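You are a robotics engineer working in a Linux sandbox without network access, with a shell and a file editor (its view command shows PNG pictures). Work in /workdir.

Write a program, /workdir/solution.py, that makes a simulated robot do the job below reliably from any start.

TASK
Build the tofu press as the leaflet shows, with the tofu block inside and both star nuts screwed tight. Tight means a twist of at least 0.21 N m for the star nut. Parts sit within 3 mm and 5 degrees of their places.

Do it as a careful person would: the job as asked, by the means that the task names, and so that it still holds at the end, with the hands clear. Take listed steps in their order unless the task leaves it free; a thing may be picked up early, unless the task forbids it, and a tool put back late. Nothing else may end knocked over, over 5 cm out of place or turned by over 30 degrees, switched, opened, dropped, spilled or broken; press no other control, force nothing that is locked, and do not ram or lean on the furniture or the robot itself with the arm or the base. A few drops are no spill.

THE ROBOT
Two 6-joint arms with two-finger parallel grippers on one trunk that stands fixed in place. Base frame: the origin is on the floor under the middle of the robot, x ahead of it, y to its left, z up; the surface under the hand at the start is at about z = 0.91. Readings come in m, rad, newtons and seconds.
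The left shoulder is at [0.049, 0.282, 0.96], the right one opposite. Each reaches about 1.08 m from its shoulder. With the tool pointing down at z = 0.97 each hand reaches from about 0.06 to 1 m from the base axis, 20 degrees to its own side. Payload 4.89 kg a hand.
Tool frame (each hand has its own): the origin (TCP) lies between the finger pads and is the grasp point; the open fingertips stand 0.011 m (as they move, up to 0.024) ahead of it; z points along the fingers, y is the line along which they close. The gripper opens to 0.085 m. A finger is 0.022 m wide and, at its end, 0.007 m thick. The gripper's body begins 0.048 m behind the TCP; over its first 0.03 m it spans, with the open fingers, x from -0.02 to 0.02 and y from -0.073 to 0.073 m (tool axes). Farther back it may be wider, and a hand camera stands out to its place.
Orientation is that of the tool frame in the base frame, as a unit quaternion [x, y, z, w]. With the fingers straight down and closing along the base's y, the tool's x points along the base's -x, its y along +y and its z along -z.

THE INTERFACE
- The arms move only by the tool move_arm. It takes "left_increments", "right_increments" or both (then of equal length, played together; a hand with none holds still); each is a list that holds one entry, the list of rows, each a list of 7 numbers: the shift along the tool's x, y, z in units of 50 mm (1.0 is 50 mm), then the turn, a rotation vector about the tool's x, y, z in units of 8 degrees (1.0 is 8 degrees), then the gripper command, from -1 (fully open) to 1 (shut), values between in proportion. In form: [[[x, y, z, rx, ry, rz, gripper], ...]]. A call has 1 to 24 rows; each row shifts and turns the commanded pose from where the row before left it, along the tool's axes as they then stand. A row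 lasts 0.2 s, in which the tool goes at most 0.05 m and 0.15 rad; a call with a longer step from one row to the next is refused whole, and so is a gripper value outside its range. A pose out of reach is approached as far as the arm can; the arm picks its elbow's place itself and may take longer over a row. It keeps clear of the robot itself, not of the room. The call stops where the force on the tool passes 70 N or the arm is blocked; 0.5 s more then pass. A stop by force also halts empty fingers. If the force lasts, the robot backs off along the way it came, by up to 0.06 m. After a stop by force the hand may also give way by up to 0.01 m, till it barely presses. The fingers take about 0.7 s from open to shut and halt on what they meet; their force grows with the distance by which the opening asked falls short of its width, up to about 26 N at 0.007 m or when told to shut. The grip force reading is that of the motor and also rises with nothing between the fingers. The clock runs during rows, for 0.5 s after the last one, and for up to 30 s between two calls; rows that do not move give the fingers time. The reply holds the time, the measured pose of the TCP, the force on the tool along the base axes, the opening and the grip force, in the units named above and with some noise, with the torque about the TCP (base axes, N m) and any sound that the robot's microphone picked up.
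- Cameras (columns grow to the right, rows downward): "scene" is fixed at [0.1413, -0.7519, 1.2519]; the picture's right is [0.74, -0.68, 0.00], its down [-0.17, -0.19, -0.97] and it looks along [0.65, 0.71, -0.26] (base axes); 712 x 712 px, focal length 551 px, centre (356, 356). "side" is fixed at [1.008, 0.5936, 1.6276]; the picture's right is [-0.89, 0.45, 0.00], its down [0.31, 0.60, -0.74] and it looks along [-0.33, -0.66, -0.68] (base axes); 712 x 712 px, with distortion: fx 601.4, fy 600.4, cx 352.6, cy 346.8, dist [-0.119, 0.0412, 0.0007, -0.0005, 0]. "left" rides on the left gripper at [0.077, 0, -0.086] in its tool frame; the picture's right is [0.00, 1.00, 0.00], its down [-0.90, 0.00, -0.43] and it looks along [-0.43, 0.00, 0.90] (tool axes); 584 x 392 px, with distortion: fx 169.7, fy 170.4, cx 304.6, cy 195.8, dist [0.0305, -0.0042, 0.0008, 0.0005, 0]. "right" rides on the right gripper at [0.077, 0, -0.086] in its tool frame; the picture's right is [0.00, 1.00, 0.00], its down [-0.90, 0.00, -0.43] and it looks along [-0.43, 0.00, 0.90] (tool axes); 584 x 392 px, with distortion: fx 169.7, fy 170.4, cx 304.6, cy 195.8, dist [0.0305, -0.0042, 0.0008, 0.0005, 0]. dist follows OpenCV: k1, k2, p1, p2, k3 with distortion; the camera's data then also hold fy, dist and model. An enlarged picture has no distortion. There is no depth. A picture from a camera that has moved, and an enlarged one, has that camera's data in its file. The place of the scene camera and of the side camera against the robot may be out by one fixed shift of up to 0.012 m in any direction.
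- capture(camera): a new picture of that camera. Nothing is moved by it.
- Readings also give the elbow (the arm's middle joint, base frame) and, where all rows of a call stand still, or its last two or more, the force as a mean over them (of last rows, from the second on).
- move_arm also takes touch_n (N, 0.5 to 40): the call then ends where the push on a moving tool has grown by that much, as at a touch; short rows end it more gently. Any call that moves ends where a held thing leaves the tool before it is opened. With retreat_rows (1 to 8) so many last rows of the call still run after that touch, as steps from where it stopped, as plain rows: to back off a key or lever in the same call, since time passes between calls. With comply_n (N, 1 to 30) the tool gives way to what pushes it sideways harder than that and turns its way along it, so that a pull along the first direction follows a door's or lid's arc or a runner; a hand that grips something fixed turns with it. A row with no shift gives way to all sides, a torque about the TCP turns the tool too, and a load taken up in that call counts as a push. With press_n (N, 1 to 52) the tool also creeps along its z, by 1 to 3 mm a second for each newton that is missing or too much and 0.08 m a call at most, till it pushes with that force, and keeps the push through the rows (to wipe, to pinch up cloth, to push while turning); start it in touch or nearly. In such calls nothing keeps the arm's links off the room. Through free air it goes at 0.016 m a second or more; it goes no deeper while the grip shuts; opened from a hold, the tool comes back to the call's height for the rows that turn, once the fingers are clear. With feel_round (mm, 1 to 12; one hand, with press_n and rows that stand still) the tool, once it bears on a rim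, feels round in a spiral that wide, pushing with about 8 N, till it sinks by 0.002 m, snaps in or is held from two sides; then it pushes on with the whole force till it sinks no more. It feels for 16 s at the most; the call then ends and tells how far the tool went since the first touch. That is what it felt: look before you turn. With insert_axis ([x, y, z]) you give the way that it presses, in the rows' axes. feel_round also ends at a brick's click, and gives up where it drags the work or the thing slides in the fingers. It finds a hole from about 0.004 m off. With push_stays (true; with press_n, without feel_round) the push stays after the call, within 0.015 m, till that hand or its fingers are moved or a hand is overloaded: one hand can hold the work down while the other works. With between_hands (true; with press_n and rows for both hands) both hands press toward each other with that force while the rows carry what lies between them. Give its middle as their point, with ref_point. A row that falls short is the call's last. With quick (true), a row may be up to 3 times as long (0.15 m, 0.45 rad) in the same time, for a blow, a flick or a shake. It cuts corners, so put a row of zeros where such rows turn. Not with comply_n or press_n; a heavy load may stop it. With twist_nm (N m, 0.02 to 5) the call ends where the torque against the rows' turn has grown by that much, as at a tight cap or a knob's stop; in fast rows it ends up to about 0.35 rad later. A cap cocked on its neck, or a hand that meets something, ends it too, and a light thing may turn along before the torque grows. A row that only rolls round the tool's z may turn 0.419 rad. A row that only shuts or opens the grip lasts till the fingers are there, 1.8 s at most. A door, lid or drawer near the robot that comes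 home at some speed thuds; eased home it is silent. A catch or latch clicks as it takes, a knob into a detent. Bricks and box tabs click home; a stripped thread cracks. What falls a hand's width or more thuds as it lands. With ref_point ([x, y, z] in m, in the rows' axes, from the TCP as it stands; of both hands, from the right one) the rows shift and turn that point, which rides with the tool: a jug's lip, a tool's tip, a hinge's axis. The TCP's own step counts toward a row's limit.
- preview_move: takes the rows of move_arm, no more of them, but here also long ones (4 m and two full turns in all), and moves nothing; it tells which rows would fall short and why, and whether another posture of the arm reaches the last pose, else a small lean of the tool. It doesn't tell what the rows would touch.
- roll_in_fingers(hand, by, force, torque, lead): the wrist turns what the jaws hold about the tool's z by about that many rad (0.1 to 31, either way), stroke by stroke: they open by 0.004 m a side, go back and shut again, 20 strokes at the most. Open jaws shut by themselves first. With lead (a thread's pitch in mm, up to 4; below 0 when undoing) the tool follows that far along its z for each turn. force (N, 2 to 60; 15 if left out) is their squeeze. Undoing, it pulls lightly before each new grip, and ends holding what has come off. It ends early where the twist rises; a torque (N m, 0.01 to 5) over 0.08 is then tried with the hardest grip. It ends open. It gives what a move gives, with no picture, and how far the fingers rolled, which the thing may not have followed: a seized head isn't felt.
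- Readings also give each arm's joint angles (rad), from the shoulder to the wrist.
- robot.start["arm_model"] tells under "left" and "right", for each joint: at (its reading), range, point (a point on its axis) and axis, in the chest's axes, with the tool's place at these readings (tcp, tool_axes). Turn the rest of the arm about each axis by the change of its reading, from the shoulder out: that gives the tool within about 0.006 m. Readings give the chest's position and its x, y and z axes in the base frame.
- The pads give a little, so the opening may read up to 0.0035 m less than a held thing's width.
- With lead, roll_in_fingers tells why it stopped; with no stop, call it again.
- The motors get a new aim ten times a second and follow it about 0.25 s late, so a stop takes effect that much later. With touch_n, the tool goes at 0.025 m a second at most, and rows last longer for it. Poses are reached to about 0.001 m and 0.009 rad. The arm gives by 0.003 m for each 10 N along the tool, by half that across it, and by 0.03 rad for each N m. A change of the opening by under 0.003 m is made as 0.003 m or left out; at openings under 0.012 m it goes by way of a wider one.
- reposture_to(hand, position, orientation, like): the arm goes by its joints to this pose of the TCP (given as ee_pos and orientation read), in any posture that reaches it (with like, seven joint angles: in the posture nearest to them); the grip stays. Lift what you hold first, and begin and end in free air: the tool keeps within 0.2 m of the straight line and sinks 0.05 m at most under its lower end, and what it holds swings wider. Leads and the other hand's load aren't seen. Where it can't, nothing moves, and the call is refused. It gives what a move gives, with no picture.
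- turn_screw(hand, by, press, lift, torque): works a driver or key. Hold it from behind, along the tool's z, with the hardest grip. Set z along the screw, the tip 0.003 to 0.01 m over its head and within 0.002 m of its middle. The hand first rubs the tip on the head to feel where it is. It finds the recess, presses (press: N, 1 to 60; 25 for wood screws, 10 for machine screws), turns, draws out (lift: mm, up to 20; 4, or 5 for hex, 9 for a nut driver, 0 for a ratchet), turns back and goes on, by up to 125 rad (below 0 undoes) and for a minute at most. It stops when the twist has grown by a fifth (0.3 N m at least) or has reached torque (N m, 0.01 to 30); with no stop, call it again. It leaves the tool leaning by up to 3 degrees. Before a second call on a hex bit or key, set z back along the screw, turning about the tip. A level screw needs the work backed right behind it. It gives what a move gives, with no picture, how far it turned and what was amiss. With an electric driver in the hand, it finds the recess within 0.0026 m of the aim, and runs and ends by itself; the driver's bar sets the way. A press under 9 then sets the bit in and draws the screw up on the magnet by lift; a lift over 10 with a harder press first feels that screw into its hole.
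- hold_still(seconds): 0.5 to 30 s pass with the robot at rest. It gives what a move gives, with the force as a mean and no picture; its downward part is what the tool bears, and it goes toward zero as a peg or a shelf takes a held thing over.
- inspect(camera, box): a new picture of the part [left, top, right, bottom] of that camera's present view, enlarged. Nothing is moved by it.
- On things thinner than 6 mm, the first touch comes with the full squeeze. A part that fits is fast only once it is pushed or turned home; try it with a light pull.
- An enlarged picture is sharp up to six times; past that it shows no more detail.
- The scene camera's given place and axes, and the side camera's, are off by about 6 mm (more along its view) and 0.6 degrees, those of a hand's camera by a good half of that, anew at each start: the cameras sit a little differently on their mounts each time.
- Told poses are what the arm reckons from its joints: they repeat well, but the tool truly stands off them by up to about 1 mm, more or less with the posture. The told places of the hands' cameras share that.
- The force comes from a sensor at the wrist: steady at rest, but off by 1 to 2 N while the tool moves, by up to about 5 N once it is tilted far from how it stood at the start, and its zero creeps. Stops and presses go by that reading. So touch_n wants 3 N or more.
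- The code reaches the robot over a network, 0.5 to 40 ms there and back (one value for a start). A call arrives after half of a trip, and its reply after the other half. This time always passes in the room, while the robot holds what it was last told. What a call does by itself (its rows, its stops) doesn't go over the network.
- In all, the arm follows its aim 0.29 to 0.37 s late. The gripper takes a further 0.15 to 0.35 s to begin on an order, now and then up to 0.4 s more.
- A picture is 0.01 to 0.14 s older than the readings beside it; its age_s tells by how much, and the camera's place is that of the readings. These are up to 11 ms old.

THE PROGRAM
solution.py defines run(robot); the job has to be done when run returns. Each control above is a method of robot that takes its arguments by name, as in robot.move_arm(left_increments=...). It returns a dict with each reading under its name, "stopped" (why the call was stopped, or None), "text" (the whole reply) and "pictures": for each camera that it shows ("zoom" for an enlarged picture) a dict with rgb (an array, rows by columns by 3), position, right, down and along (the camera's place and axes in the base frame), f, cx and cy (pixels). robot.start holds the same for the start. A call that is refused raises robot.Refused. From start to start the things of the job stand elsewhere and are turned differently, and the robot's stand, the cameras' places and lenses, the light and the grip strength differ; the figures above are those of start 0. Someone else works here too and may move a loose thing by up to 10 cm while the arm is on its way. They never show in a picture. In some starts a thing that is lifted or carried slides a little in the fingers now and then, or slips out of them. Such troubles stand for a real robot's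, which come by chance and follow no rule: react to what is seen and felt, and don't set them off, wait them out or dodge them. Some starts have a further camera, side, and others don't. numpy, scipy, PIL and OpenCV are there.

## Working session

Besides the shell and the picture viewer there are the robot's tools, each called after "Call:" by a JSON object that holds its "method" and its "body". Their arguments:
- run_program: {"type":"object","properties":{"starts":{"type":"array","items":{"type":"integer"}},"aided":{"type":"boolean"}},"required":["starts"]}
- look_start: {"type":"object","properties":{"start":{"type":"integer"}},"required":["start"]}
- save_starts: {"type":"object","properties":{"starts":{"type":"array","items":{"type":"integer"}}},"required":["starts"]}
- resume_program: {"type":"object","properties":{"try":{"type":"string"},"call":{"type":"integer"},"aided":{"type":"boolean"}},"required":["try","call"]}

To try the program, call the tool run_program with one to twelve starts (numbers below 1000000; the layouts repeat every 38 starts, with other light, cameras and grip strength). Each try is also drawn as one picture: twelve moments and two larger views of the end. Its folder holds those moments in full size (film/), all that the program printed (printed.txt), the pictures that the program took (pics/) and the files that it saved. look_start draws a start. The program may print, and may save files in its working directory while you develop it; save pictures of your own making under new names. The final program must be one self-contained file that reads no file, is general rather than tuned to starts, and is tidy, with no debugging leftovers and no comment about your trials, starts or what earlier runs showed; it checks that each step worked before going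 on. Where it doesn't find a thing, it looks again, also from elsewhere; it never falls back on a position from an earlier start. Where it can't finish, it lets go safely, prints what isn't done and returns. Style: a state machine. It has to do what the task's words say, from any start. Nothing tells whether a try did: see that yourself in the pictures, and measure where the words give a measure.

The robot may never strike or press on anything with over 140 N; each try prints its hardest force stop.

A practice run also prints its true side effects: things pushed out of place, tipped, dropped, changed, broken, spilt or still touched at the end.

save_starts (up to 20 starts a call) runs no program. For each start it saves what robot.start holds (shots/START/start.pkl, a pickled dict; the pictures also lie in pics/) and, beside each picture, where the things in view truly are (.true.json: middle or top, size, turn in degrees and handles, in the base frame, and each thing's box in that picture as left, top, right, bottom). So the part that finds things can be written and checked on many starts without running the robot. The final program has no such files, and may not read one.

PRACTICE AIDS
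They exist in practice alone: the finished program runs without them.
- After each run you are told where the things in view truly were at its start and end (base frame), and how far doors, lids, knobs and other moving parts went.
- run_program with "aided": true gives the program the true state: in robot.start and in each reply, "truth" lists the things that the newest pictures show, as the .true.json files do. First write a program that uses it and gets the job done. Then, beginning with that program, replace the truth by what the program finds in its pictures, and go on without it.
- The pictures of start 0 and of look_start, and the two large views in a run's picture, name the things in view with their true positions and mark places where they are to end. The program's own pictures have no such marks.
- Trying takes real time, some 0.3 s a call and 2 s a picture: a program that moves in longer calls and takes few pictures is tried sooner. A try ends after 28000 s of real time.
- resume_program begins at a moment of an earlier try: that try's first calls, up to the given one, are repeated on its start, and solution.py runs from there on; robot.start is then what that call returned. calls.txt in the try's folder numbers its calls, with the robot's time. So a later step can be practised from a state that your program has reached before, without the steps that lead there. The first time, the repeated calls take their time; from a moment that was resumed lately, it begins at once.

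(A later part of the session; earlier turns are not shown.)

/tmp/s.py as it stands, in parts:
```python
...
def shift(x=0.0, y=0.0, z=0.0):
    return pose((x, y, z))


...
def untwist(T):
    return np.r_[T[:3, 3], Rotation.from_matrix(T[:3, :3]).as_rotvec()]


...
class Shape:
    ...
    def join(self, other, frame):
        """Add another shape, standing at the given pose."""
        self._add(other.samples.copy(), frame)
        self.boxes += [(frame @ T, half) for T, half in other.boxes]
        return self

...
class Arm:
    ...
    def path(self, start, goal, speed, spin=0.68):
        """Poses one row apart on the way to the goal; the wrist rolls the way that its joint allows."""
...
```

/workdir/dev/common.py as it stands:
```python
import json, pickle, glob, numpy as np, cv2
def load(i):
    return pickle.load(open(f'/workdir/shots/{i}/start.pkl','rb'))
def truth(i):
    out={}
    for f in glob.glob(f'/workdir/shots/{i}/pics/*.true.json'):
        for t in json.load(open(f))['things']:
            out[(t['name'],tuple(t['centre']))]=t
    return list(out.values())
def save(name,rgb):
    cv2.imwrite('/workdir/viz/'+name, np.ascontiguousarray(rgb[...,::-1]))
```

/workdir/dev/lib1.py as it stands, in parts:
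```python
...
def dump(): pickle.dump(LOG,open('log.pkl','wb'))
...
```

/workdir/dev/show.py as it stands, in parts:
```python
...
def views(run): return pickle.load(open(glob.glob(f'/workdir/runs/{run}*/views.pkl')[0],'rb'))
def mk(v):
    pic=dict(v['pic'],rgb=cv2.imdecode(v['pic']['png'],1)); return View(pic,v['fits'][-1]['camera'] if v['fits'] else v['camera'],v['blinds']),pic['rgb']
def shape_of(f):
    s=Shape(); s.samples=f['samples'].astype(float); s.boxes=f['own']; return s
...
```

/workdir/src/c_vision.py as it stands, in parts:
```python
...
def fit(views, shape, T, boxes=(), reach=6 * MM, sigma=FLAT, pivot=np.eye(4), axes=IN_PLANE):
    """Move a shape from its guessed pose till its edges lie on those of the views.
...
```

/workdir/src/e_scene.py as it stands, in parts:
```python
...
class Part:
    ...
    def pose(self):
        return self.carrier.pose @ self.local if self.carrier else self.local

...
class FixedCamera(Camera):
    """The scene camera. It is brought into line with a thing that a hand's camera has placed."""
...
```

View /workdir/viz/m.png

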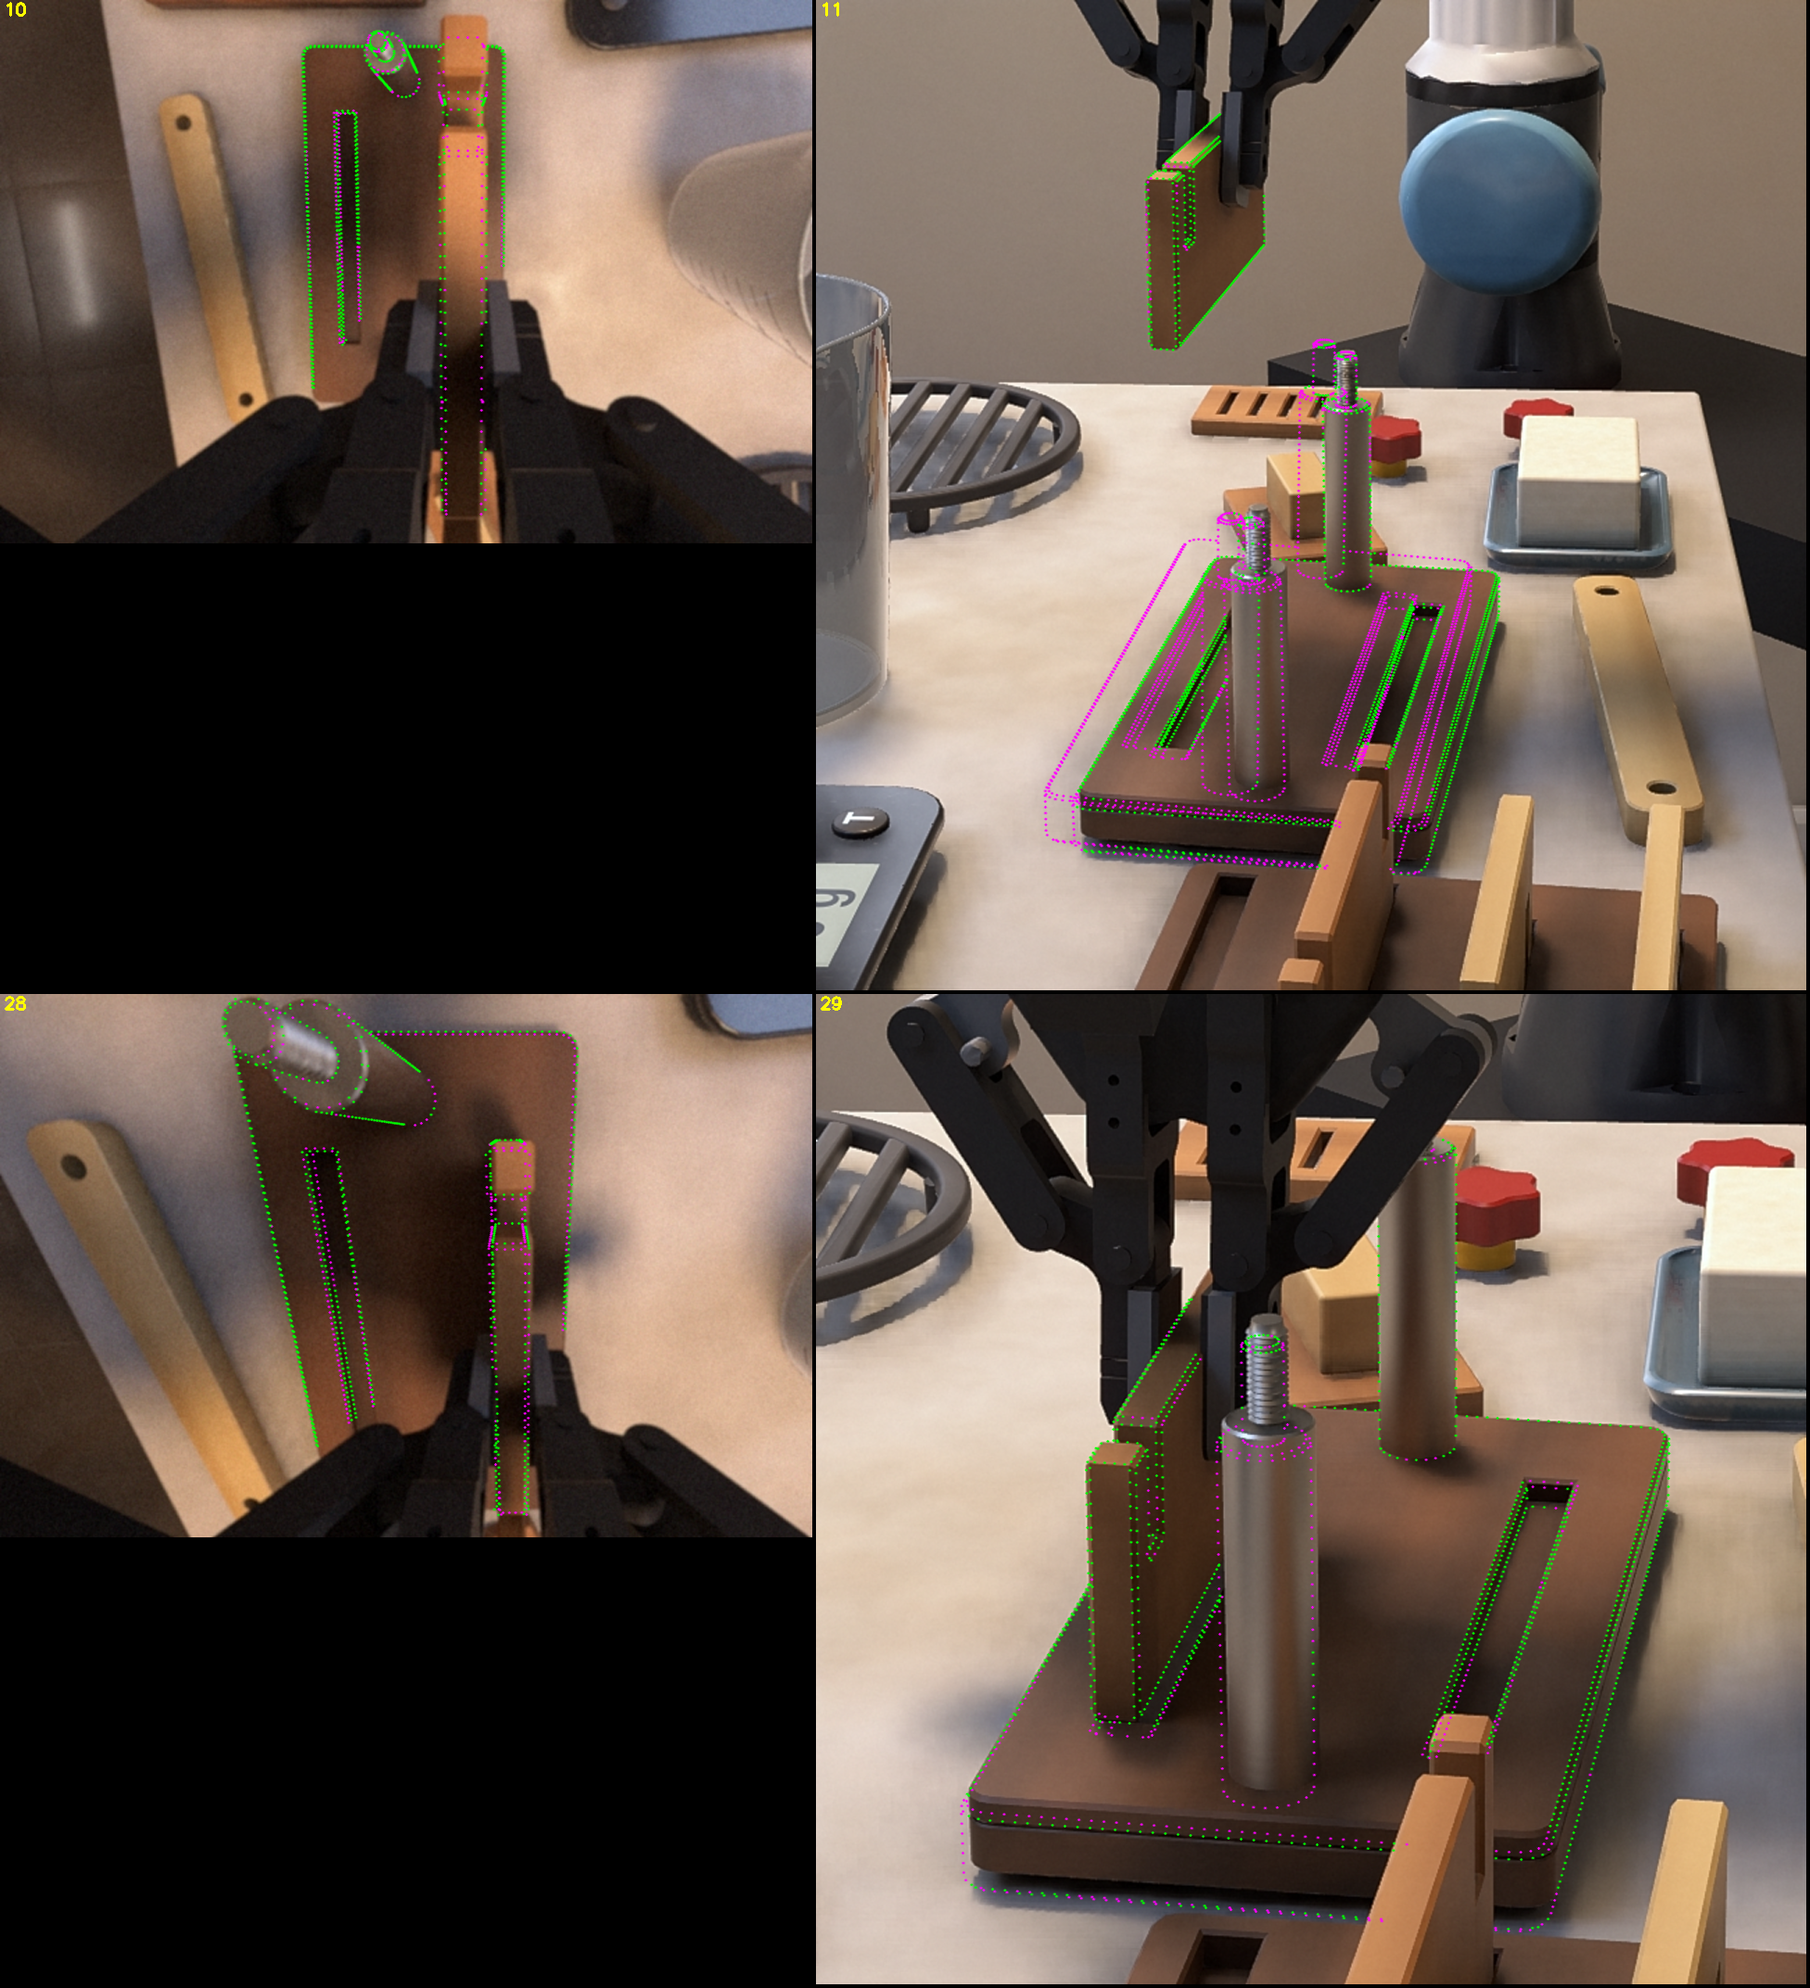

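```bash
cd /workdir; grep -n "PRINT" runs/044_start6[12]/log.txt; grep -B6 -A28 "PRINT" runs/044_start62/log.txt | cut -c1-170; grep -B4 -A25 "PRINT fetch: the drain" runs/044_start61/log.txt | cut -c1-170
```

```text
runs/044_start61/log.txt:154:[88] PRINT insert: the long board does not go in
runs/044_start61/log.txt:245:[146] PRINT fetch: the short board is not where it was
runs/044_start61/log.txt:300:[184] PRINT fetch: the short board is not where it was
runs/044_start61/log.txt:352:[222] PRINT fetch: the drain grid is not where it was
runs/044_start61/log.txt:591:[378] PRINT The press is built.
runs/044_start62/log.txt:228:[133] PRINT fetch: the drain grid is not where it was
runs/044_start62/log.txt:474:[291] PRINT The press is built.
[130]      v45 on_check short board r10 sup 0.80 firm 0.75 seen 0.99 d [-0.91  0.07  0.58  0.22  2.33  0.01] 
[130]      truth short mould board off [-0.1  -0.3  -0.27] {'yaw': 135.0, 'tilt': 0} yaw believed 135.2
[130] == PLAN step 4 left sim 249.6 real 375 cpu 32
[130]    plan drain grid left cost 3.5 tool [-0.   -0.   23.71] tilt 0 seat [ 0.  0. 20.]
[130] == FETCH step 4 left sim 249.6 real 375 cpu 32
[133]      v47 locate drain grid r12 sup 0.10 firm 0.03 seen 0.99 d [-12.01  11.37   0.    -0.    -0.     6.31] 
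[133] PRINT fetch: the drain grid is not where it was
[133] == RECOVER step 4 left sim 256.6 real 380 cpu 32
[134]      grip 67.0 gap 0.0672 0.2
[135] == FIND step 4 left sim 259.9 real 383 cpu 32
[139]      v48 scan tofu r6 sup 0.78 firm 0.76 seen 1.00 d [ 0.27  1.38  0.   -0.    0.    1.59] [0.521, -0.071, 0.915]
[139]      v48 scan lid r6 sup 0.74 firm 0.74 seen 1.00 d [ 1.38  0.86 -0.    0.    0.   -0.24] [0.653, -0.147, 0.91]
[139]      v48 scan lid r6 sup 0.63 firm 0.55 seen 1.00 d [ 0.08 -1.19 -0.    0.    0.    0.89] [0.571, -0.277, 0.91]
[139]      v48 scan star nut r6 sup 0.58 firm 0.57 seen 1.00 d [-0.87  0.3  -0.    0.   -0.    0.61] [0.551, -0.178, 0.91]
[139]      v48 scan star nut r6 sup 0.64 firm 0.64 seen 1.00 d [-0.79  0.71 -0.   -0.   -0.    3.65] [0.439, -0.154, 0.91]
[141]      v49 scan tofu r6 sup 0.79 firm 0.78 seen 1.00 d [ 2.16  1.51 -0.   -0.   -0.    1.51] [0.521, -0.07, 0.915]
[141]      v49 scan lid r6 sup 0.76 firm 0.69 seen 0.76 d [ 0.53  0.48 -0.    0.    0.   -0.07] [0.652, -0.145, 0.91]
[141]      v49 scan lid r6 sup 0.63 firm 0.62 seen 1.00 d [ 0.46  0.32 -0.    0.    0.    1.05] [0.57, -0.275, 0.91]
[141]      v49 scan bar r6 sup 0.74 firm 0.70 seen 1.00 d [ 0.49  1.91  0.    0.    0.   -0.02] [0.654, 0.115, 0.91]
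[141]      v49 scan bar r6 sup 0.46 firm 0.38 seen 0.42 d [-6.12 -7.5  -0.    0.   -0.   -7.23] [0.702, -0.114, 0.91]
[141]      v49 scan star nut r6 sup 0.63 firm 0.58 seen 1.00 d [ 0.38  1.1  -0.    0.    0.    1.37] [0.55, -0.177, 0.91]
[141]      v49 scan star nut r6 sup 0.68 firm 0.64 seen 1.00 d [ 0.97  0.93 -0.   -0.    0.    3.28] [0.438, -0.153, 0.91]
[143]      v50 scan tofu r6 sup 0.77 firm 0.72 seen 1.00 d [ 0.54  1.44  0.   -0.   -0.    1.69] [0.522, -0.071, 0.915]
[143]      v50 scan lid r6 sup 0.82 firm 0.80 seen 1.00 d [ 0.94 -0.4   0.    0.    0.   -0.13] [0.653, -0.146, 0.91]
[143]      v50 scan lid r6 sup 0.59 firm 0.58 seen 1.00 d [-1.57 -0.13 -0.    0.   -0.    1.21] [0.571, -0.275, 0.91]
[143]      v50 scan bar r6 sup 0.64 firm 0.62 seen 0.72 d [ 0.59  1.47 -0.    0.   -0.    0.66] [0.654, 0.115, 0.91]
[143]      v50 scan star nut r6 sup 0.84 firm 0.83 seen 1.00 d [ 0.14  0.59  0.   -0.    0.    3.26] [0.44, -0.153, 0.91]
[143]      v50 scan star nut r6 sup 0.69 firm 0.66 seen 1.00 d [-0.25  0.88 -0.   -0.   -0.    1.63] [0.551, -0.177, 0.91]
[143]    search drain grid worth 0.73 at [0.571, -0.276, 0.915] tilt 1 truth drain grid [ 0.75 -1.99 -0.55] 0
[143]      v48+49+50 search drain grid r0 sup 0.73 firm 0.00 seen 0.00 d [-0.  0. -0.  0.  0. -0.] 
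[143] == PLAN step 4 right sim 287.9 real 440 cpu 64
[143]    plan drain grid right cost 12.1 tool [ 0.    0.   23.71] tilt 0 seat [ 0.  0. 20.]
[143] == FETCH step 4 right sim 287.9 real 450 cpu 74
[146]      v51 locate drain grid r12 sup 0.78 firm 0.75 seen 1.00 d [-0.6  -1.21  0.    0.   -0.    0.16] 
[148]      feel False short [ 0.05 -0.27 -0.01] F [-1.2 -0.2  0.5] M [ 0.01 -0.16  0.  ]
--
[290]      v101 on_check star nut r3 sup 0.31 firm 0.30 seen 1.00 d [-2.17 -3.21  0.   -0.   -0.    8.28] 
[290]      v101 on_check star nut r1 sup 0.77 firm 0.76 seen 1.00 d [ 0.01 -0.04 -0.09 -0.    0.03  0.06] 
[290]      v101 on_check star nut r10 sup 0.79 firm 0.78 seen 1.00 d [-0.02 -0.08 -0.15 -0.07  0.19  0.04] 
[290]      truth star nut off [-0.11 -1.48 -0.41] {'yaw': -121.0, 'tilt': 0} yaw believed 28.7
[290] == PLAN step 10 left sim 803.1 real 1393 cpu 91
[290] == FINISH step 10 left sim 803.1 real 1393 cpu 91
[291] PRINT The press is built.
[291] end real 1400 cpu 91
[219] == PLAN step 4 left sim 426.1 real 649 cpu 113
[219]    plan drain grid left cost 2.0 tool [ 0.    0.   23.71] tilt 0 seat [ 0.  0. 20.]
[219] == FETCH step 4 left sim 426.1 real 649 cpu 113
[222]      v85 locate drain grid r12 sup 0.14 firm 0.10 seen 0.99 d [ -4.96 -13.12   0.    -0.    -0.     7.09] 
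[222] PRINT fetch: the drain grid is not where it was
[222] == RECOVER step 4 left sim 435.6 real 658 cpu 114
[223]      grip 67.0 gap 0.0676 0.0
[224] == FIND step 4 left sim 438.7 real 661 cpu 114
[226]      v86 scan tofu r6 sup 0.70 firm 0.69 seen 1.00 d [-0.01  0.79  0.   -0.   -0.    0.4 ] [0.451, 0.015, 0.915]
[226]      v86 scan lid r6 sup 0.65 firm 0.64 seen 1.00 d [ 0.38 -0.38 -0.    0.    0.    1.25] [0.551, -0.056, 0.91]
[226]      v86 scan lid r6 sup 0.56 firm 0.52 seen 1.00 d [-0.43 -0.61 -0.    0.   -0.    1.66] [0.505, -0.18, 0.91]
[226]      v86 scan star nut r6 sup 0.53 firm 0.52 seen 1.00 d [ 0.72 -0.04 -0.    0.   -0.    2.16] [0.395, -0.066, 0.91]
[226]      v86 scan star nut r6 sup 0.66 firm 0.64 seen 1.00 d [ 0.85  1.34 -0.    0.   -0.    0.21] [0.465, -0.095, 0.91]
[228]      v87 scan tofu r6 sup 0.73 firm 0.72 seen 1.00 d [ 1.87  1.79  0.   -0.   -0.   -0.03] [0.452, 0.015, 0.915]
[228]      v87 scan lid r6 sup 0.71 firm 0.70 seen 1.00 d [ 0.62 -0.78 -0.    0.    0.    1.56] [0.551, -0.056, 0.91]
[228]      v87 scan lid r6 sup 0.59 firm 0.58 seen 1.00 d [ 0.5   0.64 -0.    0.    0.    1.35] [0.505, -0.18, 0.91]
[228]      v87 scan bar r6 sup 0.52 firm 0.52 seen 0.85 d [ 0.15  0.99  0.    0.   -0.    0.43] [0.579, 0.162, 0.91]
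[228]      v87 scan star nut r6 sup 0.54 firm 0.53 seen 1.00 d [ 1.15  0.77 -0.   -0.   -0.    3.18] [0.395, -0.067, 0.91]
[228]      v87 scan star nut r6 sup 0.55 firm 0.54 seen 1.00 d [-0.22  0.82 -0.    0.   -0.   -0.05] [0.465, -0.096, 0.91]
[230]      v88 scan tofu r6 sup 0.61 firm 0.52 seen 1.00 d [-0.97  0.71  0.   -0.   -0.    0.49] [0.451, 0.014, 0.915]
[230]      v88 scan lid r6 sup 0.79 firm 0.72 seen 1.00 d [-0.25 -0.35  0.    0.   -0.    1.61] [0.55, -0.056, 0.91]
[230]      v88 scan lid r6 sup 0.62 firm 0.57 seen 1.00 d [-0.6  -0.12 -0.   -0.   -0.    1.49] [0.504, -0.18, 0.91]
[230]      v88 scan bar r6 sup 0.76 firm 0.57 seen 0.88 d [-0.53  1.31  0.    0.   -0.    0.41] [0.578, 0.162, 0.91]
[230]      v88 scan star nut r6 sup 0.81 firm 0.79 seen 1.00 d [-0.24 -0.62  0.    0.    0.    2.37] [0.394, -0.067, 0.91]
[230]      v88 scan star nut r6 sup 0.72 firm 0.64 seen 1.00 d [ 1.16 -0.73 -0.   -0.   -0.    0.66] [0.465, -0.096, 0.91]
[230]    search drain grid worth 0.76 at [0.505, -0.18, 0.916] tilt 1 truth drain grid [ 1.22  1.22 -1.98] 0
[230]      v86+87+88 search drain grid r0 sup 0.76 firm 0.00 seen 0.00 d [ 0. -0.  0. -0.  0.  0.] 
[230] == PLAN step 4 left sim 461.0 real 718 cpu 153
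[230]    plan drain grid left cost 7.0 tool [-0.   -0.   23.71] tilt 0 seat [ 0.  0. 20.]
[230] == FETCH step 4 left sim 461.0 real 719 cpu 153
```

```bash
cd /workdir; cat > dev/al.py <<'EOF'
"""Offline test of the fixed camera's first alignment."""
import sys,glob,time,os; sys.path[:0]=['/workdir/src','/workdir/dev']
from show import *
from e_scene import *
P='/workdir/viz/align.pkl'
if not os.path.exists(P):
    out=[]
    for d in sorted(glob.glob('/workdir/runs/0[2-4]*/views.pkl')):
        run=d.split('/')[-2]; i=int(run.split('start')[1])
        if any(o[0]==i for o in out): continue
        try: V=pickle.load(open(d,'rb'))
        except Exception as e: print(run,e); continue
        vs=[v for v in V if v['fits'] and v['fits'][0]['caller']=='align']
        if vs and vs[0]['fits'][0]['reach']>.02: out.append((i,run,[dict(v,fits=[f for f in v['fits'] if f['caller']=='align']) for v in vs[:2]]))
    pickle.dump(out,open(P,'wb'))
A=pickle.load(open(P,'rb'))
ERROR=FixedCamera.ERROR
def align(view,cam,shape,T,boxes,stages):
    view.camera=cam
    for reach,sigma in stages:
        pivot=pose(30*MM*UP,(inv(T)@view.camera)[:3,:3])
        r=fit([view],shape,T,boxes,reach,sigma,pivot); view.camera=T@inv(r.pose)@view.camera
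    return r,view.camera
if __name__=='__main__':
  for i,run,vs in A:
    v=vs[0]; f=v['fits'][0]; view,rgb=mk(v); shape=shape_of(f); T=f['T']; cam=f['camera']; t0=time.time()
    r0,c0=align(view,cam,shape,T,f['boxes'],[(25*MM,ERROR),(3*MM,ERROR)])
    R=[align(view,cam@shift(z=d*MM),shape,T,f['boxes'],[(25*MM,ERROR),(3*MM,ERROR)]) for d in(-24,-12,12,24)]
    rb,cb=max(R+[(r0,c0)],key=lambda x:x[0].support)
    print(i,f'{r0.support:.2f}/{r0.firm:.2f} ->',' '.join(f'{r.support:.2f}' for r,c in R),f'best {rb.support:.2f}/{rb.firm:.2f}',untwist(inv(cam)@cb)/U,'dz %.1f'%(untwist(inv(c0)@cb)[2]/MM),f'{time.time()-t0:.1f}s',flush=True)
EOF
timeout 550 python dev/al.py
```

```text
22 0.74/0.71 -> 0.74 0.74 0.74 0.74 best 0.74/0.71 [-8.65  7.04 -2.93 -0.03 -0.05 -0.4 ] dz -0.0 1.9s
28 0.77/0.75 -> 0.77 0.77 0.77 0.77 best 0.77/0.75 [ 3.38  6.37 -1.49 -0.57 -0.1  -0.02] dz 0.0 2.2s
33 0.78/0.78 -> 0.78 0.78 0.78 0.78 best 0.78/0.78 [ 3.91 10.14 -1.68  0.19 -0.29  0.13] dz -0.0 2.2s
9 0.79/0.78 -> 0.79 0.79 0.79 0.79 best 0.79/0.78 [-6.46  1.83 -6.11 -0.02  0.07 -0.14] dz -0.0 1.8s
10 0.77/0.75 -> 0.77 0.77 0.77 0.77 best 0.77/0.75 [-6.64  0.95 -6.53 -0.23 -0.95  0.47] dz -0.0 1.8s
11 0.78/0.75 -> 0.78 0.78 0.78 0.78 best 0.78/0.75 [ 2.16  3.81  2.45  0.42 -0.6  -0.42] dz 0.0 1.8s
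12 0.66/0.64 -> 0.66 0.66 0.66 0.66 best 0.66/0.64 [-9.55  4.48  0.76 -0.46  0.77  0.07] dz 0.0 1.9s
13 0.80/0.78 -> 0.80 0.80 0.80 0.80 best 0.80/0.78 [-25.7    8.32  15.55  -0.43   1.48   0.98] dz -0.0 1.9s
16 0.68/0.61 -> 0.68 0.68 0.68 0.68 best 0.68/0.61 [ 5.95  5.47 22.97  0.24 -0.24 -0.17] dz -0.1 2.2s
17 0.78/0.68 -> 0.78 0.78 0.66 0.78 best 0.78/0.68 [-3.63  7.86  7.35  0.46 -0.07 -0.44] dz 0.0 2.2s
20 0.41/0.41 -> 0.41 0.41 0.41 0.32 best 0.41/0.41 [ 2.73  1.94  0.63  0.25 -0.01 -0.68] dz -0.0 2.1s
26 0.72/0.72 -> 0.72 0.72 0.72 0.72 best 0.72/0.72 [ 4.82  6.81 -1.56  0.25 -0.52 -0.3 ] dz 0.0 2.1s
1 0.73/0.69 -> 0.73 0.73 0.73 0.73 best 0.73/0.69 [ 2.98  0.6  -8.11 -0.23 -0.3   0.06] dz 0.1 2.0s
19 0.76/0.76 -> 0.76 0.76 0.76 0.76 best 0.76/0.76 [ 0.23  4.59  2.8   0.04 -0.49  0.1 ] dz -0.0 1.9s
23 0.76/0.72 -> 0.76 0.76 0.76 0.76 best 0.76/0.72 [10.21  3.85  8.53 -0.1  -0.38  0.05] dz 0.0 1.8s
24 0.80/0.77 -> 0.80 0.80 0.80 0.80 best 0.80/0.77 [10.88  6.11  5.48 -0.13 -0.    0.24] dz -0.0 2.0s
27 0.80/0.79 -> 0.80 0.80 0.80 0.80 best 0.80/0.79 [-2.61 -1.44  2.62  0.01  0.17 -0.41] dz 0.0 1.8s
29 0.78/0.74 -> 0.78 0.78 0.78 0.78 best 0.78/0.74 [-4.55  3.87  9.39 -0.86 -0.27 -0.07] dz -0.0 1.9s
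32 0.60/0.54 -> 0.60 0.60 0.60 0.60 best 0.60/0.54 [ 2.31  3.77  8.84 -0.2  -0.58 -0.63] dz 0.0 1.8s
34 0.70/0.68 -> 0.70 0.70 0.70 0.70 best 0.70/0.68 [  4.06   3.35 -11.49   0.05   0.54  -0.14] dz -0.0 1.8s
35 0.78/0.77 -> 0.78 0.78 0.78 0.78 best 0.78/0.77 [ 6.6   2.92 -2.   -0.6   0.15  0.05] dz 0.0 1.6s
5 0.77/0.74 -> 0.77 0.77 0.77 0.77 best 0.77/0.74 [ 0.27  4.06  8.05 -0.69  0.26 -0.67] dz -0.0 1.7s
6 0.80/0.79 -> 0.80 0.80 0.80 0.80 best 0.80/0.79 [ 0.66  7.91 -0.58  0.    0.14  0.09] dz -0.0 1.7s
7 0.76/0.73 -> 0.76 0.76 0.76 0.73 best 0.76/0.73 [ 2.42  2.77 10.37  0.34  0.43  0.29] dz 0.0 1.7s
0 0.72/0.69 -> 0.72 0.72 0.72 0.72 best 0.72/0.69 [-3.66  7.16  6.23  0.57  0.26 -0.08] dz 0.0 1.9s
3 0.75/0.74 -> 0.75 0.75 0.75 0.75 best 0.75/0.74 [-2.3   5.77  6.79 -0.28  0.19  0.12] dz 0.0 2.0s
4 0.70/0.68 -> 0.70 0.70 0.70 0.70 best 0.70/0.68 [ 2.48  4.63 -2.64  0.41  0.21 -0.06] dz -0.1 1.8s
8 0.72/0.69 -> 0.72 0.72 0.72 0.72 best 0.72/0.69 [-14.75   5.34 -13.36   0.48  -0.08   0.88] dz 0.1 1.7s
48 0.68/0.65 -> 0.68 0.68 0.68 0.68 best 0.68/0.65 [-1.64 -2.47  2.52 -0.52  0.16  0.39] dz 0.1 1.8s
49 0.74/0.72 -> 0.74 0.74 0.75 0.75 best 0.75/0.72 [-5.37  5.55 -3.03 -0.63  0.33  0.11] dz 0.0 1.8s
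50 0.70/0.67 -> 0.70 0.70 0.70 0.70 best 0.70/0.67 [-3.83  4.21 -3.68  0.15 -0.17  0.52] dz 0.0 1.8s
51 0.71/0.68 -> 0.71 0.71 0.71 0.71 best 0.71/0.68 [2.9  2.26 4.31 0.2  0.17 0.29] dz -0.0 1.8s
52 0.72/0.69 -> 0.72 0.72 0.72 0.73 best 0.73/0.69 [ 3.78 -9.57 -4.72  0.14 -0.24  0.53] dz 0.9 1.9s
53 0.80/0.77 -> 0.80 0.80 0.80 0.71 best 0.80/0.77 [1.61 4.89 2.66 0.11 0.38 0.02] dz 0.0 1.9s
54 0.63/0.52 -> 0.74 0.74 0.63 0.63 best 0.74/0.73 [ -1.45   3.34 -19.64   0.51  -0.02   0.26] dz -3.5 2.0s
55 0.68/0.62 -> 0.68 0.68 0.68 0.68 best 0.68/0.62 [11.07  6.52  0.2   0.45  0.4  -0.46] dz 0.1 1.8s
56 0.72/0.68 -> 0.72 0.72 0.72 0.72 best 0.72/0.68 [ 8.85 -1.69  0.9   0.02 -0.19  0.4 ] dz 0.0 1.8s
57 0.75/0.71 -> 0.75 0.75 0.75 0.75 best 0.75/0.71 [-0.27  0.67 -1.9   0.03 -0.62  0.33] dz -0.0 2.0s
58 0.76/0.75 -> 0.76 0.76 0.76 0.76 best 0.76/0.75 [ 9.18  0.56  7.17 -0.59 -0.18  0.21] dz 0.1 2.1s
59 0.79/0.79 -> 0.79 0.79 0.79 0.79 best 0.79/0.78 [10.91  6.07 -9.94 -0.11 -0.4  -0.16] dz 0.0 1.9s
61 0.62/0.54 -> 0.78 0.78 0.78 0.78 best 0.78/0.73 [-6.58 10.29  0.21  0.27  0.98 -0.13] dz -5.6 2.0s
62 0.00/0.00 -> 0.00 0.00 0.00 0.00 best 0.00/0.00 [  0.   0. -24.  -0.  -0.  -0.] dz -24.0 0.1s
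64 0.77/0.76 -> 0.77 0.77 0.77 0.77 best 0.77/0.76 [11.4   7.86  2.    0.34  0.03 -0.08] dz 0.0 1.8s
```

```bash
cd /workdir; cat > dev/stat.py <<'EOF'
import sys,glob,re,collections,numpy as np
np.set_printoptions(suppress=True,linewidth=200,precision=2)
D=collections.defaultdict(list)
for f in glob.glob('/workdir/runs/%s*/log.txt'%sys.argv[2]):
    for l in open(f):
        m=re.search(r' v[\d+]+ (%s) (.*?) r(\d+) sup ([\d.]+) firm ([\d.]+) seen ([\d.]+)'%sys.argv[1],l)
        if m: D[m[1],m[2],m[3]].append((float(m[4]),float(m[5]),float(m[6])))
for k in sorted(D):
    A=np.array(D[k]); print(k,len(A),'sup',np.sort(A[:,0])[:8],'med %.2f'%np.median(A[:,0]),'firm',np.sort(A[:,1])[:8])
EOF
mv dev/stat.py dev/stats_.py; python dev/stats_.py locate '0[34]'; python dev/stats_.py 'watch|on_check|reckon' '04'
```

```text
('locate', 'bar', '12') 30 sup [0.52 0.57 0.59 0.61 0.61 0.61 0.62 0.62] med 0.64 firm [0.44 0.46 0.5  0.52 0.53 0.54 0.55 0.56]
('locate', 'bar', '3') 3 sup [0.65 0.68 0.73] med 0.68 firm [0.54 0.6  0.64]
('locate', 'base', '12') 4 sup [0.62 0.66 0.7  0.74] med 0.68 firm [0.56 0.61 0.65 0.71]
('locate', 'base', '8') 4 sup [0.59 0.6  0.65 0.71] med 0.62 firm [0.53 0.54 0.62 0.62]
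('locate', 'drain grid', '1') 4 sup [0.61 0.83 0.84 0.88] med 0.83 firm [0.8  0.8  0.83 0.83]
('locate', 'drain grid', '12') 32 sup [0.1  0.14 0.7  0.71 0.73 0.74 0.74 0.74] med 0.81 firm [0.03 0.1  0.64 0.67 0.69 0.7  0.71 0.73]
('locate', 'lid', '1') 9 sup [0.23 0.26 0.27 0.32 0.44 0.46 0.51 0.52] med 0.44 firm [0.07 0.16 0.2  0.22 0.31 0.31 0.42 0.43]
('locate', 'lid', '12') 32 sup [0.66 0.67 0.7  0.71 0.71 0.72 0.73 0.74] med 0.78 firm [0.65 0.66 0.68 0.68 0.7  0.71 0.71 0.71]
('locate', 'long board', '1') 4 sup [0.62 0.69 0.71 0.73] med 0.70 firm [0.57 0.6  0.6  0.71]
('locate', 'long board', '3') 68 sup [0.42 0.5  0.51 0.53 0.57 0.6  0.61 0.61] med 0.73 firm [0.27 0.49 0.5  0.52 0.55 0.57 0.59 0.59]
('locate', 'rack', '12') 134 sup [0.36 0.51 0.52 0.54 0.55 0.55 0.56 0.57] med 0.70 firm [0.34 0.36 0.41 0.41 0.46 0.51 0.51 0.52]
('locate', 'rack', '8') 7 sup [0.49 0.5  0.56 0.57 0.58 0.6  0.61] med 0.57 firm [0.42 0.47 0.48 0.51 0.52 0.59 0.61]
('locate', 'short board', '1') 18 sup [0.45 0.58 0.62 0.76 0.79 0.81 0.82 0.82] med 0.82 firm [0.43 0.5  0.68 0.74 0.79 0.79 0.79 0.8 ]
('locate', 'short board', '3') 66 sup [0.39 0.4  0.46 0.47 0.48 0.56 0.57 0.57] med 0.75 firm [0.38 0.39 0.46 0.47 0.47 0.54 0.55 0.56]
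('locate', 'star nut', '1') 3 sup [0.78 0.84 0.87] med 0.84 firm [0.76 0.84 0.86]
('locate', 'star nut', '12') 54 sup [0.23 0.73 0.74 0.75 0.76 0.77 0.77 0.77] med 0.80 firm [0.19 0.71 0.72 0.73 0.74 0.75 0.75 0.75]
('locate', 'tofu', '1') 4 sup [0.59 0.62 0.78 0.8 ] med 0.70 firm [0.53 0.57 0.75 0.78]
('locate', 'tofu', '12') 42 sup [0.52 0.56 0.6  0.63 0.64 0.65 0.66 0.67] med 0.74 firm [0.46 0.52 0.6  0.61 0.62 0.62 0.65 0.66]
('on_check', 'bar', '1') 14 sup [0.59 0.63 0.64 0.65 0.65 0.65 0.65 0.66] med 0.66 firm [0.54 0.57 0.58 0.58 0.64 0.65 0.65 0.65]
('on_check', 'bar', '10') 14 sup [0.59 0.63 0.65 0.65 0.67 0.67 0.67 0.68] med 0.68 firm [0.55 0.57 0.58 0.59 0.64 0.64 0.64 0.64]
('on_check', 'drain grid', '1') 15 sup [0.6  0.62 0.62 0.63 0.63 0.65 0.65 0.68] med 0.68 firm [0.54 0.54 0.58 0.58 0.58 0.6  0.6  0.62]
('on_check', 'drain grid', '10') 15 sup [0.59 0.65 0.65 0.65 0.66 0.67 0.68 0.68] med 0.68 firm [0.58 0.59 0.61 0.61 0.63 0.64 0.65 0.67]
('on_check', 'lid', '1') 14 sup [0.69 0.71 0.71 0.71 0.72 0.73 0.73 0.73] med 0.73 firm [0.62 0.62 0.65 0.69 0.71 0.71 0.71 0.72]
('on_check', 'lid', '10') 14 sup [0.69 0.71 0.71 0.71 0.72 0.73 0.73 0.74] med 0.73 firm [0.62 0.63 0.67 0.69 0.71 0.71 0.72 0.72]
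('on_check', 'long board', '1') 42 sup [0.55 0.64 0.67 0.68 0.69 0.69 0.7  0.7 ] med 0.73 firm [0.51 0.52 0.58 0.59 0.6  0.62 0.64 0.64]
('on_check', 'long board', '10') 42 sup [0.54 0.64 0.68 0.68 0.69 0.69 0.7  0.7 ] med 0.73 firm [0.43 0.5  0.59 0.6  0.6  0.62 0.64 0.64]
('on_check', 'short board', '1') 33 sup [0.57 0.66 0.69 0.71 0.71 0.71 0.71 0.72] med 0.75 firm [0.49 0.5  0.58 0.61 0.61 0.62 0.63 0.64]
('on_check', 'short board', '10') 33 sup [0.65 0.67 0.7  0.71 0.71 0.72 0.72 0.72] med 0.75 firm [0.51 0.52 0.61 0.62 0.63 0.63 0.64 0.64]
('on_check', 'star nut', '1') 23 sup [0.67 0.69 0.7  0.7  0.7  0.7  0.71 0.72] med 0.74 firm [0.63 0.63 0.65 0.66 0.66 0.67 0.67 0.68]
('on_check', 'star nut', '10') 23 sup [0.69 0.7  0.7  0.7  0.7  0.71 0.72 0.72] med 0.74 firm [0.63 0.63 0.65 0.66 0.66 0.68 0.68 0.69]
('on_check', 'star nut', '3') 69 sup [0.3  0.3  0.31 0.31 0.32 0.32 0.33 0.34] med 0.69 firm [0.23 0.26 0.26 0.27 0.29 0.29 0.29 0.3 ]
('on_check', 'tofu', '1') 15 sup [0.44 0.5  0.52 0.55 0.69 0.71 0.72 0.72] med 0.72 firm [0.25 0.31 0.32 0.41 0.62 0.63 0.63 0.64]
('on_check', 'tofu', '10') 15 sup [0.51 0.53 0.63 0.66 0.67 0.69 0.72 0.72] med 0.72 firm [0.44 0.48 0.55 0.59 0.6  0.63 0.64 0.66]
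('reckon', 'bar', '1') 47 sup [0.07 0.12 0.15 0.23 0.41 0.56 0.57 0.58] med 0.64 firm [0.06 0.11 0.13 0.17 0.24 0.36 0.43 0.46]
('reckon', 'bar', '10') 47 sup [0.11 0.15 0.21 0.33 0.5  0.56 0.57 0.58] med 0.65 firm [0.04 0.16 0.23 0.25 0.37 0.41 0.44 0.51]
('reckon', 'drain grid', '1') 48 sup [0.08 0.16 0.21 0.5  0.5  0.5  0.51 0.54] med 0.77 firm [0.07 0.13 0.16 0.26 0.52 0.52 0.55 0.56]
('reckon', 'drain grid', '10') 48 sup [0.08 0.17 0.36 0.66 0.67 0.67 0.69 0.69] med 0.77 firm [0.14 0.18 0.25 0.46 0.58 0.59 0.59 0.59]
('reckon', 'lid', '1') 47 sup [0.06 0.09 0.21 0.21 0.27 0.3  0.47 0.63] med 0.71 firm [0.06 0.1  0.14 0.14 0.16 0.36 0.57 0.59]
('reckon', 'lid', '10') 47 sup [0.13 0.14 0.25 0.26 0.32 0.63 0.63 0.65] med 0.71 firm [0.1  0.13 0.21 0.23 0.27 0.56 0.57 0.59]
('reckon', 'long board', '1') 148 sup [0.08 0.11 0.18 0.27 0.34 0.36 0.42 0.46] med 0.73 firm [0.05 0.1  0.17 0.2  0.21 0.23 0.25 0.29]
('reckon', 'long board', '10') 148 sup [0.1  0.17 0.24 0.31 0.55 0.56 0.56 0.58] med 0.73 firm [0.08 0.12 0.17 0.17 0.31 0.31 0.33 0.35]
('reckon', 'short board', '1') 105 sup [0.01 0.02 0.07 0.07 0.08 0.12 0.27 0.34] med 0.75 firm [0.   0.02 0.05 0.06 0.08 0.08 0.11 0.13]
('reckon', 'short board', '10') 105 sup [0.01 0.1  0.13 0.13 0.15 0.19 0.66 0.68] med 0.76 firm [0.   0.06 0.09 0.11 0.11 0.12 0.51 0.52]
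('reckon', 'star nut', '1') 54 sup [0.09 0.1  0.14 0.17 0.19 0.19 0.23 0.27] med 0.70 firm [0.05 0.06 0.09 0.14 0.14 0.14 0.2  0.23]
('reckon', 'star nut', '10') 54 sup [0.15 0.25 0.25 0.26 0.28 0.28 0.3  0.42] med 0.71 firm [0.1  0.18 0.2  0.21 0.25 0.29 0.37 0.45]
('reckon', 'tofu', '1') 78 sup [0.09 0.11 0.15 0.16 0.17 0.18 0.19 0.2 ] med 0.66 firm [0.07 0.08 0.1  0.13 0.16 0.18 0.19 0.19]
('reckon', 'tofu', '10') 78 sup [0.18 0.2  0.2  0.22 0.22 0.26 0.27 0.27] med 0.66 firm [0.16 0.16 0.18 0.19 0.19 0.19 0.2  0.22]
('watch', 'base', '10') 193 sup [0.51 0.51 0.54 0.55 0.58 0.58 0.58 0.59] med 0.70 firm [0.48 0.49 0.51 0.52 0.54 0.54 0.55 0.55]
('watch', 'base', '2') 140 sup [0.54 0.55 0.58 0.58 0.58 0.58 0.59 0.59] med 0.69 firm [0.49 0.52 0.54 0.56 0.56 0.56 0.57 0.57]
('watch', 'base', '3') 167 sup [0.5  0.52 0.54 0.55 0.56 0.57 0.58 0.58] med 0.68 firm [0.48 0.48 0.49 0.51 0.53 0.53 0.54 0.54]
('watch', 'base', '5') 156 sup [0.48 0.54 0.55 0.56 0.56 0.56 0.57 0.57] med 0.69 firm [0.46 0.52 0.54 0.54 0.55 0.55 0.55 0.56]
```

```bash
cd /workdir; grep -E "locate (rack r12|long board r3|short board r3) sup (0\.[34]|0\.5[0-2])" runs/0[34]*/log.txt | cut -c1-170; python dev/show.py 044_start61 9 59 72 85
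```

```text
runs/031_start24/log.txt:[25]      v9 locate rack r12 sup 0.36 firm 0.34 seen 0.74 d [ 0.27  1.91 -0.    0.    0.    0.38] 
runs/031_start24/log.txt:[25]      v9 locate long board r3 sup 0.42 firm 0.27 seen 1.00 d [ 0.17  1.78  0.   -0.    0.    0.35] 
runs/031_start27/log.txt:[74]      v28 locate short board r3 sup 0.48 firm 0.47 seen 0.97 d [-0.37  0.19  0.    0.   -0.    0.19] 
runs/031_start27/log.txt:[99]      v37 locate short board r3 sup 0.47 firm 0.47 seen 0.97 d [-0.13  0.12  0.    0.   -0.    0.31] 
runs/041_start8/log.txt:[34]      v11 locate rack r12 sup 0.52 firm 0.46 seen 0.90 d [ 0.14 -0.5   0.   -0.    0.   -0.49] 
runs/042_start58/log.txt:[25]      v9 locate short board r3 sup 0.46 firm 0.46 seen 1.00 d [-0.01  0.01  0.   -0.    0.    0.05] 
runs/042_start58/log.txt:[34]      v11 locate rack r12 sup 0.51 firm 0.36 seen 0.89 d [ 1.75 -0.36  0.   -0.   -0.   -0.17] 
runs/044_start61/log.txt:[25]      v9 locate long board r3 sup 0.50 firm 0.49 seen 1.00 d [ 0.04  0.25  0.    0.   -0.   -0.04] 
runs/044_start61/log.txt:[120]      v48 locate long board r3 sup 0.51 firm 0.50 seen 1.00 d [-0.11 -0.14  0.    0.    0.   -0.04] 
runs/044_start61/log.txt:[146]      v59 locate short board r3 sup 0.40 firm 0.39 seen 1.00 d [-0.2  -0.2   0.   -0.    0.    0.35] 
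runs/044_start61/log.txt:[184]      v72 locate short board r3 sup 0.39 firm 0.38 seen 1.00 d [-0.43  0.39  0.   -0.    0.   -0.41] 
```

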